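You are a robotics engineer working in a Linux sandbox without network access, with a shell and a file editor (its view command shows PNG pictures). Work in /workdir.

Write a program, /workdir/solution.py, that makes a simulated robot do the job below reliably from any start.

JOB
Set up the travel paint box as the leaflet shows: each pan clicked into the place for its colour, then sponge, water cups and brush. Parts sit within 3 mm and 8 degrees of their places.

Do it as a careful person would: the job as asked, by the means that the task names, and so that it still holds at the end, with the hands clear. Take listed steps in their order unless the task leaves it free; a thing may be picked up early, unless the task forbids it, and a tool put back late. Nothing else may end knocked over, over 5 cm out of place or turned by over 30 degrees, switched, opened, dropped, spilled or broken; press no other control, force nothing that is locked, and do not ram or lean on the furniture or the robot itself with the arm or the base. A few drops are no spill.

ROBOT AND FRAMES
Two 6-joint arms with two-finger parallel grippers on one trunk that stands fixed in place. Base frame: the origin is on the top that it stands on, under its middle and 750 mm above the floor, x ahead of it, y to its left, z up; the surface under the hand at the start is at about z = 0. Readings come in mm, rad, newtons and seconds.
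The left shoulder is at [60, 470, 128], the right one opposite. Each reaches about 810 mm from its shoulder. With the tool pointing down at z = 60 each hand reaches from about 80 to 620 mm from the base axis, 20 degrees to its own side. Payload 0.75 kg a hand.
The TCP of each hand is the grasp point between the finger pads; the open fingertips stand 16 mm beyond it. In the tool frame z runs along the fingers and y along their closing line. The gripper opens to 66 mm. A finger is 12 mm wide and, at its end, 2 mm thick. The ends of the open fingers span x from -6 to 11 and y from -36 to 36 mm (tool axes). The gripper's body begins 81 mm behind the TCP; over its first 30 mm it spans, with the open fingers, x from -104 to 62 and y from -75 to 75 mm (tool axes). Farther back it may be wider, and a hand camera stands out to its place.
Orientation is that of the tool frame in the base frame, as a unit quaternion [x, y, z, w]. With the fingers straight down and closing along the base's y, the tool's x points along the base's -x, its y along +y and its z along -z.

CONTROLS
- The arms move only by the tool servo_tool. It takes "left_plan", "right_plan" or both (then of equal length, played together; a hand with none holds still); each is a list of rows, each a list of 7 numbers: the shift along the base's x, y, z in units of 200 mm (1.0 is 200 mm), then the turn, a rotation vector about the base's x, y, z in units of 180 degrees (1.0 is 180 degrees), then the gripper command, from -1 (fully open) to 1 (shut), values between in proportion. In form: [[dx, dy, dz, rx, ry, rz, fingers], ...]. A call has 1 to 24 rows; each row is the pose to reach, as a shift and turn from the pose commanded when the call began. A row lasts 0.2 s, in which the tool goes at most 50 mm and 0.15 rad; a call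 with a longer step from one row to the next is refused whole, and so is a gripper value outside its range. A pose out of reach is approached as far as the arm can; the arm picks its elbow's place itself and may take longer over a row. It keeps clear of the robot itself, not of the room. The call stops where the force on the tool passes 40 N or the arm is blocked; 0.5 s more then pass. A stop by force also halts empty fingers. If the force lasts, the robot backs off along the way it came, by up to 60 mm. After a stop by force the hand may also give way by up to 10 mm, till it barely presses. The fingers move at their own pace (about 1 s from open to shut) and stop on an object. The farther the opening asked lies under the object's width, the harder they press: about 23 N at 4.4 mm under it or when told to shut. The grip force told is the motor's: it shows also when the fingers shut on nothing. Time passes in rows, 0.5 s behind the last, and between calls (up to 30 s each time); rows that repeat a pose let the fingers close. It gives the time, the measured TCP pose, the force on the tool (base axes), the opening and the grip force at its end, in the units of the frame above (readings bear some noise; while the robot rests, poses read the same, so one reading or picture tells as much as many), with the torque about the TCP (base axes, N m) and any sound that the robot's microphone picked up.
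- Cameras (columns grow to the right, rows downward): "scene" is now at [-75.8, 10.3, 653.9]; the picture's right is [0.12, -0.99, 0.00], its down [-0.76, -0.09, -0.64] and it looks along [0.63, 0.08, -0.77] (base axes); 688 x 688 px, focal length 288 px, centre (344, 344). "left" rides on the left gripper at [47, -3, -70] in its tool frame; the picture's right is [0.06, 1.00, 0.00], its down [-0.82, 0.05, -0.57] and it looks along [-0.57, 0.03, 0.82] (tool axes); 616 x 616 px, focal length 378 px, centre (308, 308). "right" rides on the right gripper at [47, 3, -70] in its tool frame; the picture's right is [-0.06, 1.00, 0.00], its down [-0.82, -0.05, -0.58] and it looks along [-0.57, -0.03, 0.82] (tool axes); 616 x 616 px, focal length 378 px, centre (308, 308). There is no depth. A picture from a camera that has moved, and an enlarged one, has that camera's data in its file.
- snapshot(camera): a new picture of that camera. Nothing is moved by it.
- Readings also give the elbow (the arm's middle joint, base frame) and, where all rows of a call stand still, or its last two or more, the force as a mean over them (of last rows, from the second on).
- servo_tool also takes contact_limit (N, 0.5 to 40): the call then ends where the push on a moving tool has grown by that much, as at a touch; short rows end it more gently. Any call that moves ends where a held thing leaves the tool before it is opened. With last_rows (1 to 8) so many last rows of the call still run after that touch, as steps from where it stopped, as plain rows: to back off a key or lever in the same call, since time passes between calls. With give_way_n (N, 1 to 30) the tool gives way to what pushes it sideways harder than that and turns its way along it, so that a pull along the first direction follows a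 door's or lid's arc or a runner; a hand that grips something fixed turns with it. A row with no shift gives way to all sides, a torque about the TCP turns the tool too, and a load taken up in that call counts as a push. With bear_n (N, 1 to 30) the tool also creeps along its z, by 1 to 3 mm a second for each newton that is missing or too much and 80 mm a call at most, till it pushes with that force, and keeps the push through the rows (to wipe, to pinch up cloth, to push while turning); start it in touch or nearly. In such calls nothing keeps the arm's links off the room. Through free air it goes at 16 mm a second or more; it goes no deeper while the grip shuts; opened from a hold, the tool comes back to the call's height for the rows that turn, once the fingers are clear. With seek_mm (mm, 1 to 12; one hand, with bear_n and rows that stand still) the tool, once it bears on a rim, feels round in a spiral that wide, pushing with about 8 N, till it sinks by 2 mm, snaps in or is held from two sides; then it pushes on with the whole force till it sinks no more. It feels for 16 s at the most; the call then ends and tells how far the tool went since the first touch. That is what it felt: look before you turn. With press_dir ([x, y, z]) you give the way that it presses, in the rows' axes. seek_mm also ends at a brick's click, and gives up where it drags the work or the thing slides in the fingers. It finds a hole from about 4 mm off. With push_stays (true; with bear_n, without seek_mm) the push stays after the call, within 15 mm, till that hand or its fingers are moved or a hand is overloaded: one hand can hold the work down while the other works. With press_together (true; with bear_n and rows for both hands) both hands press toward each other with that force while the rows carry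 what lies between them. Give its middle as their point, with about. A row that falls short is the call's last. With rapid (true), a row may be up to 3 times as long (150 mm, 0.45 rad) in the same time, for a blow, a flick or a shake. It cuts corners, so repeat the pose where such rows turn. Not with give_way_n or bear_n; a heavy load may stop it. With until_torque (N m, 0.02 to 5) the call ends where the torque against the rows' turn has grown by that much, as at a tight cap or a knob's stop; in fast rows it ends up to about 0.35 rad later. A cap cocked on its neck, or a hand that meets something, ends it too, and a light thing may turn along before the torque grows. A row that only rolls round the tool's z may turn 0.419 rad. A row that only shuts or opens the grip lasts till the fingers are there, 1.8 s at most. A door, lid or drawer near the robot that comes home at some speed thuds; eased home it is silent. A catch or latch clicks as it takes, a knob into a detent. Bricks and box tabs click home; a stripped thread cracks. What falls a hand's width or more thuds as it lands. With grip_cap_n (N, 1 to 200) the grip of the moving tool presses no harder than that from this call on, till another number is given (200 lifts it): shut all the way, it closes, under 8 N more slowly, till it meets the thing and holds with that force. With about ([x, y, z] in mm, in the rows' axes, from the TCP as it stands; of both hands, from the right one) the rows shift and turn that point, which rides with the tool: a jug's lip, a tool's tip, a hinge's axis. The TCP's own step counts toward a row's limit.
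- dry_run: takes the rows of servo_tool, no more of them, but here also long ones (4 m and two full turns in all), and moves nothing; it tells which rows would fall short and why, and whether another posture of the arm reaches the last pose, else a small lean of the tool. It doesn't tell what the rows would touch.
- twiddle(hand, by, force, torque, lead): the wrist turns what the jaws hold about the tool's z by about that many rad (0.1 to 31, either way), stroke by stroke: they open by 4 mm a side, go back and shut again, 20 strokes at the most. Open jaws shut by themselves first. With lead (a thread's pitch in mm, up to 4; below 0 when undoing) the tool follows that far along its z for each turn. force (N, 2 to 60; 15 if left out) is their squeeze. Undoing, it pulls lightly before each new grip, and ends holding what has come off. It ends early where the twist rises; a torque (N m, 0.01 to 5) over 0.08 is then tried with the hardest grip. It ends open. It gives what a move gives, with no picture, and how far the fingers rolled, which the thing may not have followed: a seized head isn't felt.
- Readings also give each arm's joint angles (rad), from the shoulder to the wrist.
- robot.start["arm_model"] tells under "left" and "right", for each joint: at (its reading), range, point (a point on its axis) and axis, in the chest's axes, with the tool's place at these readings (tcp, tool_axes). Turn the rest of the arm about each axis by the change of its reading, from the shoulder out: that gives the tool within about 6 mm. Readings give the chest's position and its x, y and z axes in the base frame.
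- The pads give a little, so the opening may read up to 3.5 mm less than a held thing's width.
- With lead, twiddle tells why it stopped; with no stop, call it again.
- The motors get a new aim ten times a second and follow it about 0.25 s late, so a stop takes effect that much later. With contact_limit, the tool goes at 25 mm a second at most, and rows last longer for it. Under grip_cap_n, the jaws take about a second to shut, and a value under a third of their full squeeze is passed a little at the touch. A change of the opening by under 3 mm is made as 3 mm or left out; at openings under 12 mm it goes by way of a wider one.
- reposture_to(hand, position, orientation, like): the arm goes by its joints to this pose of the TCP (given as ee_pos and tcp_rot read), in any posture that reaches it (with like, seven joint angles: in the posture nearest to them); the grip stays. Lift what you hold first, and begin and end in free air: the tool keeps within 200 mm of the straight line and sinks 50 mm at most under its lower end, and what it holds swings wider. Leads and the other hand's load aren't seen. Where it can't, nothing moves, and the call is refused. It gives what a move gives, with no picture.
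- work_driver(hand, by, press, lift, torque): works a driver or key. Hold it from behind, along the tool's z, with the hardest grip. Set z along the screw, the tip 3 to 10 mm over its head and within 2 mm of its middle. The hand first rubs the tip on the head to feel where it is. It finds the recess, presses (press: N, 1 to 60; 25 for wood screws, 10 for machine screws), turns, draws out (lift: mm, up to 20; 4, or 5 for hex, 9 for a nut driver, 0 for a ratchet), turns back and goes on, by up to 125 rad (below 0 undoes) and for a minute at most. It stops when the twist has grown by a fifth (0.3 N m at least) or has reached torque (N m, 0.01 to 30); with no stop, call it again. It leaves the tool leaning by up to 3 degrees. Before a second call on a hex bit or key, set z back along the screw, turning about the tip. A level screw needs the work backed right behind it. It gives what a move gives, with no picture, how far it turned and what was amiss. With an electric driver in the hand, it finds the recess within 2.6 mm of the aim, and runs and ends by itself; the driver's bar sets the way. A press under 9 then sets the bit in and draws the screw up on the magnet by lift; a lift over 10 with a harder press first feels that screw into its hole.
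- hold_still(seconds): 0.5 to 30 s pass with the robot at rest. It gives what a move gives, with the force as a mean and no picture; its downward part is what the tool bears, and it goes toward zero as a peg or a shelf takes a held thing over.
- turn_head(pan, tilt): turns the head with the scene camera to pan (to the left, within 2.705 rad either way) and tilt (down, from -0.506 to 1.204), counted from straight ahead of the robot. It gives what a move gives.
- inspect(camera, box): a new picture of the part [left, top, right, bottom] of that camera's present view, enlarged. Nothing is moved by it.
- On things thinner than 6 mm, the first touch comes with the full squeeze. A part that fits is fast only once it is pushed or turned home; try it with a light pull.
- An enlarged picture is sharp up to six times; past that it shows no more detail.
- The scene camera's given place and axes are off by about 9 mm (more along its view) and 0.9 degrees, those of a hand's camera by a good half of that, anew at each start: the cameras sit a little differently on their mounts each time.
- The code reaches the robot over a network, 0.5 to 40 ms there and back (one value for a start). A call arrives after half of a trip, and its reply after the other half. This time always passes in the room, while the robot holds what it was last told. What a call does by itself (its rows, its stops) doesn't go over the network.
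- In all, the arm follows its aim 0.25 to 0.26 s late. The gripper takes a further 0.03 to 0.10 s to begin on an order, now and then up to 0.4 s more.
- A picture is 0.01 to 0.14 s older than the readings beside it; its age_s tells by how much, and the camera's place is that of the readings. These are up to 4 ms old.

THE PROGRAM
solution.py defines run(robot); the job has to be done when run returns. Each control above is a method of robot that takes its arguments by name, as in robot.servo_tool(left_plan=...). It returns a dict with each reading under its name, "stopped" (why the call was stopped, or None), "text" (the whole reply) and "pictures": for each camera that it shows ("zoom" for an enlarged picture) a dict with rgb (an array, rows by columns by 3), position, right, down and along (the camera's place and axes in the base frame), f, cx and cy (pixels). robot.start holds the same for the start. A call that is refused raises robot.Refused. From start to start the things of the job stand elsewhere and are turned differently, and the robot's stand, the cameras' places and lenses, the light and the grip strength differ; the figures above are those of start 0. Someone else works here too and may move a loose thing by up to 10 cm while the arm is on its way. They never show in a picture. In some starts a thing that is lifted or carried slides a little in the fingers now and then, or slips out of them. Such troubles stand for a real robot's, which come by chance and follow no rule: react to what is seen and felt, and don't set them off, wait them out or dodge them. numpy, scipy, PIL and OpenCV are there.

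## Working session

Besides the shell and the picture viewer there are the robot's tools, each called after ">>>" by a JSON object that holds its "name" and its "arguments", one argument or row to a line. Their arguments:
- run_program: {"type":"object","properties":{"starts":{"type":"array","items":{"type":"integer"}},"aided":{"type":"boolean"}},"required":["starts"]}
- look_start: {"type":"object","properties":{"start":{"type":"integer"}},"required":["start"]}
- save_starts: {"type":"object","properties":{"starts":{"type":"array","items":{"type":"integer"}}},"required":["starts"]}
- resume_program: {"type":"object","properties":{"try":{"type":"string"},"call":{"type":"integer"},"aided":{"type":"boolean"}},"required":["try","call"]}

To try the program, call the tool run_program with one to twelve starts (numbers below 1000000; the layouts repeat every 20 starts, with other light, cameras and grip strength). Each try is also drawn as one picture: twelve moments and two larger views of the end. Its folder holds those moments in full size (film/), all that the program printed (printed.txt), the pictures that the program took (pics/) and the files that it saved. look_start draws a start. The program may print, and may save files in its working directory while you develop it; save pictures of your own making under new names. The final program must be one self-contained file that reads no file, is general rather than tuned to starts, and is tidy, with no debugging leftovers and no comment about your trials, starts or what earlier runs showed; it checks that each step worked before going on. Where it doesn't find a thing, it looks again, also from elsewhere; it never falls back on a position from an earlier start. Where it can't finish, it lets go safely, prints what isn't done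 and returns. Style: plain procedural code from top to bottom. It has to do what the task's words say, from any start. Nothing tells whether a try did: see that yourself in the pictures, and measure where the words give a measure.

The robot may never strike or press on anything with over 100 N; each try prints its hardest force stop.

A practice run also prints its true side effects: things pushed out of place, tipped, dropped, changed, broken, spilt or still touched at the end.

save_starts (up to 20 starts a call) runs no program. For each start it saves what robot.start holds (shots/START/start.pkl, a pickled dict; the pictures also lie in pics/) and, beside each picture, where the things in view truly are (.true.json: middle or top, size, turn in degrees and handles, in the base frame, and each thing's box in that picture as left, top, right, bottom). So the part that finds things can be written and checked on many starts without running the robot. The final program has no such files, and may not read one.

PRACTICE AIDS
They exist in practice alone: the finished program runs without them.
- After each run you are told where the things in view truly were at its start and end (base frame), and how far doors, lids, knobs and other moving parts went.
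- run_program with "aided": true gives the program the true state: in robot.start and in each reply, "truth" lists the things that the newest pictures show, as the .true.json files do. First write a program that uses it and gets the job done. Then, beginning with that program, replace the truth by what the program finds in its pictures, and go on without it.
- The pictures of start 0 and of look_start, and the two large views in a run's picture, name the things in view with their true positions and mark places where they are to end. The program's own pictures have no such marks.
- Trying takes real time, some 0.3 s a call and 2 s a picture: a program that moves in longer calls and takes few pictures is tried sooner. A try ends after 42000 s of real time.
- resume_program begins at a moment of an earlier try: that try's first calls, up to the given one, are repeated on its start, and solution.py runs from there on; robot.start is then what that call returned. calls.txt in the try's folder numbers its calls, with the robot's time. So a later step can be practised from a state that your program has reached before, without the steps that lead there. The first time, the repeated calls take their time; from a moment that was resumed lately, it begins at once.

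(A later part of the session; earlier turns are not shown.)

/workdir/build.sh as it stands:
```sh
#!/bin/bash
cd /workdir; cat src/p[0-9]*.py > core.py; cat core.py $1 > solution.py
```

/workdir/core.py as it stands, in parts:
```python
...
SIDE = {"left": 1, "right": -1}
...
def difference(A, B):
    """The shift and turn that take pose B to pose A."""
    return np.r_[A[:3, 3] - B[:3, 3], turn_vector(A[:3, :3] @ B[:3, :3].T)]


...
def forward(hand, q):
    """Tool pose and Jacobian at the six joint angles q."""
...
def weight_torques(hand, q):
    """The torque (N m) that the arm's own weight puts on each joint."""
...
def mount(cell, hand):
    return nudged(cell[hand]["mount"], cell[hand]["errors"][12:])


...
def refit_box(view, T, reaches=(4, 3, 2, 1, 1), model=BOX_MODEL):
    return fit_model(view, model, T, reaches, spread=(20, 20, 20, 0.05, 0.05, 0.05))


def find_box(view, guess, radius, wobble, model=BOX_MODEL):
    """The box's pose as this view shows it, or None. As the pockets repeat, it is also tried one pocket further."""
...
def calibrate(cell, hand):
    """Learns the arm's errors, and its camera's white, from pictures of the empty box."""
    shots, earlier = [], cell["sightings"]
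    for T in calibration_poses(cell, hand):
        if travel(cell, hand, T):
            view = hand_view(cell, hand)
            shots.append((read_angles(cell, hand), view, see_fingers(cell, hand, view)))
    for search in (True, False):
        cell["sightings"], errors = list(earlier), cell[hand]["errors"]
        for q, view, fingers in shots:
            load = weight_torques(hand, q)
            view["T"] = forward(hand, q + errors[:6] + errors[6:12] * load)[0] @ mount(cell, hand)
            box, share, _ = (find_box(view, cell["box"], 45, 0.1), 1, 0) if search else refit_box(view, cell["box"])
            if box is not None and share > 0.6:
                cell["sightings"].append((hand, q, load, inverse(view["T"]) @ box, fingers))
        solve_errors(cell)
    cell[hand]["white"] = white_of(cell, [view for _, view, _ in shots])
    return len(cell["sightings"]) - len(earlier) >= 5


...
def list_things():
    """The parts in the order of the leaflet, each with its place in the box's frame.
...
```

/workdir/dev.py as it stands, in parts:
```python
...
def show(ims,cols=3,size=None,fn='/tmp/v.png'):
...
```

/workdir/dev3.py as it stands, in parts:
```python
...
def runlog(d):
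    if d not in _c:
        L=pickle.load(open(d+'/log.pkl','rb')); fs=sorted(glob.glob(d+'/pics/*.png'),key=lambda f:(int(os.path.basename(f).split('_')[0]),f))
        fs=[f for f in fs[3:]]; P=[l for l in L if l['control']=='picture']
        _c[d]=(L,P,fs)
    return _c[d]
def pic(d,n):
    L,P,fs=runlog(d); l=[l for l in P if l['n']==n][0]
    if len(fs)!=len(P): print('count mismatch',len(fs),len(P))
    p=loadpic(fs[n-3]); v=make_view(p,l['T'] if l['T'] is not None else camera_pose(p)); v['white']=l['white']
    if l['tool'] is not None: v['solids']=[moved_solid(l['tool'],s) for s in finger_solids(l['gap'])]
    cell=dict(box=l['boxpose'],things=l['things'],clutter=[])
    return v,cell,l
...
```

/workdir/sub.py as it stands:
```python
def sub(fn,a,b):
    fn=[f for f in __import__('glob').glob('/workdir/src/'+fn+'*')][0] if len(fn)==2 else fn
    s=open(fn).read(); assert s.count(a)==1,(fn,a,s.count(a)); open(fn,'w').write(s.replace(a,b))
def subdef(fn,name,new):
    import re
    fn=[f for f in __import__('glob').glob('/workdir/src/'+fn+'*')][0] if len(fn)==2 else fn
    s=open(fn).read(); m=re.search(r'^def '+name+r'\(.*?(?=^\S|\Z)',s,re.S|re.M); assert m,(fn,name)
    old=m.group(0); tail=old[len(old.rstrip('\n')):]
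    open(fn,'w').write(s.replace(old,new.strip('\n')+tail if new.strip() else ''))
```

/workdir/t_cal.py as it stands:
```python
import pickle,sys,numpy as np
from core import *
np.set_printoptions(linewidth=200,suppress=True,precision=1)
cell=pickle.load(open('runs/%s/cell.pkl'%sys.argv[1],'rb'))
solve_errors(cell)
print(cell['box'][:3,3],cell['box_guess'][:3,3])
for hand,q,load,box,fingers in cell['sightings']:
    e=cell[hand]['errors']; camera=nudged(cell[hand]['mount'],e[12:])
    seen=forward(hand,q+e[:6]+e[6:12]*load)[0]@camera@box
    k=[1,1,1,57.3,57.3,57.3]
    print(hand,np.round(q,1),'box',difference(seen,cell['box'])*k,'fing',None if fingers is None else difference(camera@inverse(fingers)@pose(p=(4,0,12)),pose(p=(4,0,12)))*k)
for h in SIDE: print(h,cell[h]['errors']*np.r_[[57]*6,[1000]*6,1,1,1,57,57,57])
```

```bash
cd /workdir && export OMP_NUM_THREADS=1 OPENBLAS_NUM_THREADS=1; python t_cal.py 029_start161 | tail -16; python t_cal.py 026_start141 | tail -14
```

```text
left [0.7 0.6 0.9 0.4 1.9 2. ] box [-1.   1.2 -0.5 -0.1  0.3 -0.1] fing None
left [ 0.8 -0.3  2.3  0.4  0.6  2.3] box [-0.   0.1 -0.2 -0.2  0.3 -0. ] fing None
right [ 1.3  0.9  0.5 -0.   1.5  1.4] box [-0.1 -0.1  0.3  0.4  0.2  0.3] fing [ 0.   0.  -0.1 -0.  -0.1 -0. ]
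right [ 1.3  0.4  1.4 -0.2  0.8  2.2] box [ 0.3  0.2  0.2  0.2  0.3 -0.1] fing [ 0.   0.  -0.  -0.1 -0.1 -0. ]
right [ 1.4  0.7  1.  -0.3  1.1  2.5] box [-0.5 -0.4  0.5  0.1  0.1  0.1] fing [ 0.   0.  -0.  -0.1 -0.1 -0. ]
right [ 1.5  0.3  1.4 -0.5  1.  -2.7] box [ 0.5  0.7  0.1  0.3  0.2 -0. ] fing [ 0.   0.  -0.  -0.1 -0.  -0. ]
right [ 1.   0.7  0.6  0.4  1.5 -2.6] box [-0.2 -0.8 -1.3  0.6  0.4  0.2] fing [ 0.   0.  -0.  -0.1 -0.  -0.1]
right [ 1.1  0.3  1.3  0.1  1.  -1.7] box [-0.1  0.3 -0.6  0.4  0.4 -0. ] fing [ 0.   0.  -0.1 -0.  -0.  -0. ]
right [ 1.4  0.7  0.9 -0.4  1.2 -1.2] box [-0.6  0.4  0.7  0.5  0.2  0.1] fing [ 0.   0.   0.  -0.1 -0.1 -0. ]
right [1.  0.5 1.  0.6 1.3 0.8] box [ 0.1 -0.7 -0.9  0.3 -0.  -0.1] fing [ 0.  0. -0. -0. -0.  0.]
right [0.9 0.8 0.6 0.7 1.6 1.1] box [-0.7 -1.3 -1.1  0.4  0.2  0.1] fing [ 0.   0.  -0.  -0.1 -0.1 -0. ]
right [1.2 0.8 0.5 0.1 1.5 1.4] box [ 0.3 -0.1  0.   0.5 -0.1  0.2] fing [ 0.   0.  -0.1 -0.1 -0.  -0. ]
right [ 1.3  0.3  1.4 -0.1  0.8  2.2] box [ 0.2 -0.2 -0.   0.2  0.   0. ] fing [ 0.   0.1 -0.  -0.  -0.1  0. ]
right [ 1.4  0.5  0.9 -0.2  1.3  2.6] box [ 0.6 -0.1 -0.1  0.4  0.1  0.1] fing [ 0.   0.  -0.  -0.1 -0.1 -0. ]
left [ 1.   1.3 -1.  -2.9  1.7 -1.  -0.  -1.6  0.5  0.2  3.2 -0.  -3.4 -5.  10.5  0.4 -0.4 -0.2]
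right [ 2.5  1.  -2.2 -7.5  0.4 -2.9  0.  -0.1  7.4 -1.2  2.4  0.  -2.3 -3.4  9.1  0.   0.4  0.3]
right [ 1.3  0.7  0.8 -0.2  1.3 -2.2] box [ 0.2 -0.6  0.5  0.4  0.2  0. ] fing [ 0.  -0.  -0.1 -0.2 -0.2 -0. ]
right [ 1.3  0.4  1.3 -0.2  0.8  2.2] box [ 0.2  0.4 -0.2  0.2  0.1 -0. ] fing [ 0.   0.  -0.1 -0.2 -0.2  0. ]
right [1.2 0.8 0.6 0.  1.3 2.5] box [-0.5 -0.9  0.   0.3 -0.2  0.1] fing [ 0.   0.  -0.1 -0.2 -0.2  0. ]
right [ 1.   0.7  1.   0.5  1.1 -2.6] box [-0.6 -1.2 -0.6  0.3  0.4  0.1] fing [ 0.  -0.  -0.  -0.2 -0.2 -0. ]
right [ 1.4  0.4  1.3 -0.5  1.  -2.6] box [ 0.5  0.6 -0.1  0.2  0.2 -0.2] fing [ 0.   0.  -0.1 -0.2 -0.2 -0. ]
right [ 1.3  0.8  0.5 -0.3  1.5 -2. ] box [0.1 0.3 0.6 0.4 0.3 0.2] fing [ 0.  -0.  -0.1 -0.2 -0.2 -0. ]
right [ 1.2  0.6  1.2 -0.   0.9 -1.7] box [-0.7 -0.1  0.2  0.2  0.4  0.1] fing [ 0.  -0.  -0.  -0.2 -0.2 -0. ]
right [0.9 0.8 0.6 0.8 1.6 1. ] box [-0.6 -1.7 -1.3  0.5  0.2  0.2] fing [ 0.   0.  -0.1 -0.1 -0.2  0. ]
right [1.2 0.8 0.5 0.2 1.6 1.1] box [ 0.7  0.2 -0.1  0.5 -0.1  0.2] fing [ 0.   0.  -0.1 -0.1 -0.1  0. ]
right [1.  0.6 1.  0.5 1.1 1.6] box [-0.4 -0.7 -0.5  0.2  0.   0.1] fing [ 0.   0.  -0.1 -0.1 -0.2  0. ]
right [ 1.3  0.4  1.3 -0.1  0.9  2.2] box [ 0.4  0.5 -0.4  0.3  0.1 -0.1] fing [ 0.   0.  -0.1 -0.2 -0.2  0. ]
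right [ 1.4  0.6  0.8 -0.2  1.3  2.6] box [0.6 0.3 0.1 0.4 0.1 0. ] fing [ 0.   0.  -0.1 -0.2 -0.2  0. ]
left [ 1.   1.1 -0.9 -2.9  1.7 -1.2  0.  -1.3  0.7 -1.2  2.6  0.  -1.9  0.   3.8  0.2 -0.1  0. ]
right [ 2.6  2.  -1.  -7.5  0.5 -2.6 -0.  -1.6  0.9  1.4  4.7 -0.  -2.7 -0.3  0.7  0.3 -0.1 -0.1]
```

```bash
cd /workdir && cat > t_cal2.py <<'EOF'
import sys,time
from dev3 import *
k=np.array([1,1,1,57.3,57.3,57.3])
d=glob.glob('runs/'+sys.argv[1]+'*')[0]; hand=sys.argv[2]
L,P,fs=runlog(d); ns=[l['n'] for l in P if l['camera']==hand][:9]
for n in ns:
    v,c,l=pic(d,n); o=[]
    for r,w in((45,.1),(70,.15),(90,.2)):
        t=time.process_time(); B=find_box(v,c['box'],r,w); o.append('%s %.1fs'%(None if B is None else np.round(difference(B,c['box'])*k),time.process_time()-t))
    print(n,*o,sep=' | ',flush=True)
show([np.uint8(pic(d,n)[0]['rgb']) for n in ns],3,330)
EOF
export OMP_NUM_THREADS=1 OPENBLAS_NUM_THREADS=1; timeout 500 python t_cal2.py 029_start161 right; sed -n 135,200p src/p3_vision.py
```

```text
23 | [-18. -15.  -8.   3.   9.  -5.] 0.4s | [-18. -15.  -8.   3.   9.  -5.] 0.6s | [-18. -15.  -8.   3.   9.  -5.] 0.9s
24 | None 0.4s | [-11.   4.  30.   5.   8.  -2.] 0.5s | [-11.   4.  30.   5.   8.  -2.] 0.9s
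25 | [-12.   1.  21.   5.   8.  -4.] 0.5s | [-12.   1.  21.   5.   8.  -4.] 0.6s | [-12.   1.  21.   5.   8.  -4.] 0.9s
26 | [ -9. -13.  -2.   4.   8.  -4.] 0.4s | [ -9. -13.  -2.   4.   8.  -4.] 0.5s | [ -9. -13.  -2.   4.   8.  -4.] 0.7s
27 | [-6.  8. 34.  5.  7. -4.] 0.4s | [-6.  8. 34.  5.  7. -4.] 0.6s | [-6.  8. 34.  5.  7. -4.] 0.8s
28 | None 0.5s | None 0.6s | None 0.9s
29 | None 0.5s | None 0.6s | None 1.0s
30 | [-10.  -8.   6.   3.   8.  -6.] 0.5s | [-10.  -8.   6.   3.   8.  -6.] 0.6s | [-10.  -8.   6.   3.   8.  -6.] 0.9s
31 | [-6. -7.  6.  3.  8. -5.] 0.5s | [-6. -7.  6.  3.  8. -5.] 0.7s | [-6. -7.  6.  3.  8. -5.] 0.9s
    x = unit(np.cross(view["T"][:3, 1], z))
    R = np.c_[x, np.cross(z, x), z]
    fine = (np.arange(4 * (2 * half + 1)) - 4 * half - 1.5) * cell / 4
    X = centre + fine[None, :, None] * R[:, 0] + fine[:, None, None] * R[:, 1]
    image = cv2.GaussianBlur(sample(view["rgb"], project(view, X), np.nan), (0, 0), 0.85)
    level = cv2.blur(np.nan_to_num(image.mean(2), nan=99), (5, 5))[..., None] + 20
    gx, gy = (np.nan_to_num(cv2.Sobel(image, cv2.CV_32F, *d) / level) * 0.35 for d in ((1, 0), (0, 1)))
    total = (gx ** 2 + gy ** 2).sum(2) + 1e-6
    maps = np.zeros((24, 2 * half + 1, 2 * half + 1), np.float32)
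    for k in range(8):
        g = gx * np.float32(np.cos(k * np.pi / 8)) + gy * np.float32(np.sin(k * np.pi / 8))
        power = (g ** 2).sum(2)
        strength = power / (power + 3 * 0.08 ** 2) * (power / total) ** 3
        rising = g.sum(2) > 0
        for i, m in ((k, strength * rising), (k + 8, strength * ~rising), (k + 16, strength)):
            wide = 0.6 * cv2.dilate(m, np.ones((8, 8))) + 0.4 * cv2.dilate(m, np.ones((4, 4)))
            maps[i] = wide[2::4, 2::4]
    return maps, R, far


def propose(view, model, turns, centre, radius, cell, count):
    """The poses within radius of centre, as seen, in which the model best meets the edges."""
    own = int(1.2 * np.linalg.norm(model[:, :3], axis=1).max() / cell) + 1
    free = int(np.ceil(radius / cell))
    maps, R, far = edge_maps(view, centre, cell, own + free)
    local = np.einsum("ji,hjk->hik", R, turns).astype(np.float32)
    h, k = np.nonzero(facing(model, -far * local[:, 2]))
    X, D, B = (np.einsum("nij,nj->ni", local[h], model[k, i:i + 3].astype(np.float32)) for i in (0, 3, 6))
    u = X[:, :2] * far / (far + X[:, 2:])
    D, B = (V[:, :2] - V[:, 2:] * u / far for V in (D, B))
    across = D[:, ::-1] * (1, -1)
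    across[(across * B).sum(1) < 0] *= -1
    way = np.round(np.arctan2(across[:, 1], across[:, 0]) * 8 / np.pi).astype(int) % 16
    way = np.where(np.abs(B).any(1), way, 16 + way % 8)
    at = np.clip(np.round(u / cell).astype(int) + own, 0, 2 * own)
    used, column = np.unique(np.ravel_multi_index((way, at[:, 1], at[:, 0]), (24, 2 * own + 1, 2 * own + 1)),
                             return_inverse=True)
    windows = np.lib.stride_tricks.sliding_window_view(maps - 0.4, (2 * free + 1,) * 2, axis=(1, 2))
    windows = windows[np.unravel_index(used, windows.shape[:3])].reshape(len(used), -1)
    lengths = csr_matrix((np.linalg.norm(D, axis=1).astype(np.float32), (h, column)), (len(turns), len(used)))
    scores = lengths @ windows
    shifts = (np.stack(np.unravel_index(scores.argmax(1), (2 * free + 1,) * 2), 1) - free) * cell
    poses = []
    for i in np.argsort(-scores.max(1))[:40 * count]:
        T = pose(turns[i], centre + R[:, 1] * shifts[i, 0] + R[:, 0] * shifts[i, 1])
        if all(np.linalg.norm(T[:3, 3] - P[:3, 3]) > 3 * cell or T[:3, 2] @ P[:3, 2] < 0.93
               or abs(T[:3, 1] @ P[:3, 1]) < 0.96 for P in poses):
            poses.append(T)
        if len(poses) == count:
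            break
    return poses


def turn_grid(spins, step=15):
    """Orientations: z axes all over the sphere, each with so many spins in half a turn."""
    turns = []
    for tilt in np.radians(np.arange(0, 181, step)):
        ways = max(1, int(round(360 * np.sin(tilt) / step)))
        for way in np.arange(ways) * 2 * np.pi / ways:
            lean = turn(way * EZ) @ turn(tilt * EY)
            turns += [lean @ turn(a * EZ) for a in np.arange(spins) * np.pi / spins]
    return np.array(turns)
```

```bash
cd /workdir && python - <<'EOF'
from sub import *
sub('p5','''    for search in (True, False):
        cell["sightings"], errors = list(earlier), cell[hand]["errors"]
        for q, view, fingers in shots:
            load = weight_torques(hand, q)
            view["T"] = forward(hand, q + errors[:6] + errors[6:12] * load)[0] @ mount(cell, hand)
            box, share, _ = (find_box(view, cell["box"], 45, 0.1), 1, 0) if search else refit_box(view, cell["box"])
            if box is not None and share > 0.6:
''','''    for radius, wobble in ((75, 0.2), (20, 0.05), (0, 0)):
        cell["sightings"], errors = list(earlier), cell[hand]["errors"]
        for q, view, fingers in shots:
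            load, box = weight_torques(hand, q), cell["box"]
            view["T"] = forward(hand, q + errors[:6] + errors[6:12] * load)[0] @ mount(cell, hand)
            box, share, _ = (find_box(view, box, radius, wobble), 1, 0) if radius else refit_box(view, box)
            if box is not None and share > 0.6:
''')
EOF
./build.sh devhook.py; awk 'length>120' core.py
cat > t_cal3.py <<'EOF'
import sys,time,core
from dev3 import *
k=np.array([1,1,1,57.3,57.3,57.3])
for d in sorted(sum([glob.glob('runs/'+a+'*') for a in sys.argv[1:]],[])):
    if not os.path.exists(d+'/cell.pkl'): continue
    old=pickle.load(open(d+'/cell.pkl','rb')); L,P,fs=runlog(d)
    cell=dict(box=old['box_guess'],box_guess=old['box_guess'],sightings=[],things=list_things(),clutter=[])
    for h in SIDE: cell[h]=dict(mount=old[h]['mount'],errors=np.zeros(18),white=None)
    out=[d[5:]]; t=time.process_time()
    for h in SIDE:
        idx=[i for i,l in enumerate(L) if l['control']=='picture' and l['camera']==h][:9]; it=iter(idx); st={}
        def travel(cell,hand,T):
            i=st['i']=next(it); cell['reply']=[l for l in L[:i] if 'left_ee_pos' in l][-1]; return True
        core.travel=travel; core.calibration_poses=lambda c,h:range(9); core.hand_view=lambda c,h:pic(d,L[st['i']]['n'])[0]
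        n=len(cell['sightings']); ok=core.calibrate(cell,h); out.append('%s %s %d'%(h[0],ok,len(cell['sightings'])-n))
    for h in SIDE:
        R=[]
        for hand,q,load,box,fingers in cell['sightings']:
            if hand==h:
                e=cell[h]['errors']; R.append(difference(forward(h,q+e[:6]+e[6:12]*load)[0]@mount(cell,h)@box,cell['box'])*k)
        R=np.array(R); out.append('| rms %.2f max %.1f ang %.2f flex4 %.1f'%(np.sqrt((R[:,:3]**2).mean()),np.abs(R[:,:3]).max(),np.abs(R[:,3:]).max(),cell[h]['errors'][9]*1000))
    print(*out,cell['box'][:2,3].round(1),'%.0fs'%(time.process_time()-t),flush=True)
EOF
export OMP_NUM_THREADS=1 OPENBLAS_NUM_THREADS=1; (timeout 560 python t_cal3.py 029 > /tmp/a.txt 2>&1 &); timeout 560 python t_cal3.py 026 > /tmp/b.txt 2>&1; sleep 5; cat /tmp/a.txt /tmp/b.txt
```

```text
029_start146 l True 9 r True 9 | rms 0.29 max 0.6 ang 0.27 flex4 7.5 | rms 0.30 max 0.7 ang 0.25 flex4 7.3 [290.8  91. ] 34s
029_start148 l True 9 r True 9 | rms 0.43 max 1.1 ang 0.47 flex4 9.1 | rms 0.48 max 1.0 ang 0.54 flex4 5.2 [299.6  -2.5] 38s
029_start149 l True 9 r True 9 | rms 0.41 max 1.0 ang 0.82 flex4 6.2 | rms 0.33 max 1.1 ang 0.43 flex4 4.8 [291.9 -12. ] 38s
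029_start151 l True 9 r True 9 | rms 0.42 max 1.1 ang 0.35 flex4 7.1 | rms 0.46 max 0.9 ang 0.27 flex4 9.0 [297.4  93.5] 40s
029_start157 l True 9 r True 9 | rms 0.33 max 0.6 ang 0.56 flex4 5.4 | rms 0.27 max 0.8 ang 0.28 flex4 8.4 [290.3  90.2] 39s
029_start158 l True 9 r True 9 | rms 0.29 max 0.6 ang 0.44 flex4 6.1 | rms 0.41 max 0.9 ang 0.31 flex4 9.4 [291.6  89.5] 39s
029_start159 l True 9 r True 9 | rms 0.44 max 1.0 ang 0.85 flex4 4.7 | rms 0.30 max 0.6 ang 0.28 flex4 5.5 [290.9  91.3] 39s
029_start160 l True 9 r True 9 | rms 0.32 max 0.7 ang 0.40 flex4 5.1 | rms 0.47 max 1.5 ang 0.31 flex4 10.3 [301.9  90.6] 41s
029_start161 l True 9 r True 9 | rms 0.43 max 1.1 ang 0.56 flex4 0.5 | rms 0.58 max 1.2 ang 0.60 flex4 -1.0 [288.6 139.6] 40s
029_start163 l True 9 r True 9 | rms 0.38 max 0.9 ang 0.24 flex4 4.1 | rms 0.27 max 0.6 ang 0.19 flex4 6.7 [292.2  92.6] 38s
029_start165 l True 9 r True 9 | rms 0.34 max 0.7 ang 0.48 flex4 7.3 | rms 0.38 max 1.0 ang 0.36 flex4 6.4 [288.5  90. ] 39s
026_start117 l True 9 r True 9 | rms 0.36 max 0.8 ang 0.52 flex4 4.3 | rms 0.29 max 0.6 ang 0.27 flex4 8.0 [290.7  90. ] 34s
026_start125 l True 9 r True 9 | rms 0.35 max 0.8 ang 0.39 flex4 7.1 | rms 0.33 max 0.8 ang 0.40 flex4 7.8 [288.5  90.3] 37s
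026_start128 l True 9 r True 9 | rms 0.41 max 1.2 ang 0.58 flex4 8.4 | rms 0.49 max 1.5 ang 0.56 flex4 7.5 [299.1  -2.7] 38s
026_start131 l True 9 r True 9 | rms 0.36 max 0.8 ang 0.39 flex4 6.9 | rms 0.38 max 0.7 ang 0.29 flex4 9.6 [297.1  92.9] 40s
026_start134 l True 9 r True 9 | rms 0.33 max 0.7 ang 0.41 flex4 7.2 | rms 0.29 max 0.6 ang 0.38 flex4 4.7 [292.3 -11.8] 39s
026_start137 l True 9 r True 9 | rms 0.31 max 0.6 ang 0.36 flex4 5.0 | rms 0.34 max 0.8 ang 0.22 flex4 7.9 [290.3  89.9] 39s
026_start138 l True 9 r True 9 | rms 0.31 max 0.7 ang 0.52 flex4 7.7 | rms 0.39 max 0.9 ang 0.25 flex4 8.7 [292.1  89.7] 39s
026_start139 l True 9 r True 9 | rms 0.45 max 1.0 ang 0.69 flex4 4.2 | rms 0.27 max 0.6 ang 0.28 flex4 2.9 [291.3  91.7] 40s
026_start140 l True 9 r True 9 | rms 0.35 max 0.8 ang 0.47 flex4 5.1 | rms 0.42 max 1.2 ang 0.37 flex4 9.9 [302.3  90.5] 38s
026_start141 l True 9 r True 9 | rms 0.42 max 1.1 ang 0.62 flex4 -1.2 | rms 0.61 max 1.3 ang 0.54 flex4 1.4 [288.7 139.7] 39s
026_start143 l True 9 r True 9 | rms 0.31 max 0.8 ang 0.34 flex4 3.4 | rms 0.31 max 0.7 ang 0.21 flex4 6.6 [292.3  92.7] 38s
026_start145 l True 9 r True 9 | rms 0.37 max 0.9 ang 0.53 flex4 6.0 | rms 0.37 max 0.9 ang 0.28 flex4 6.0 [288.9  90.2] 38s
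```

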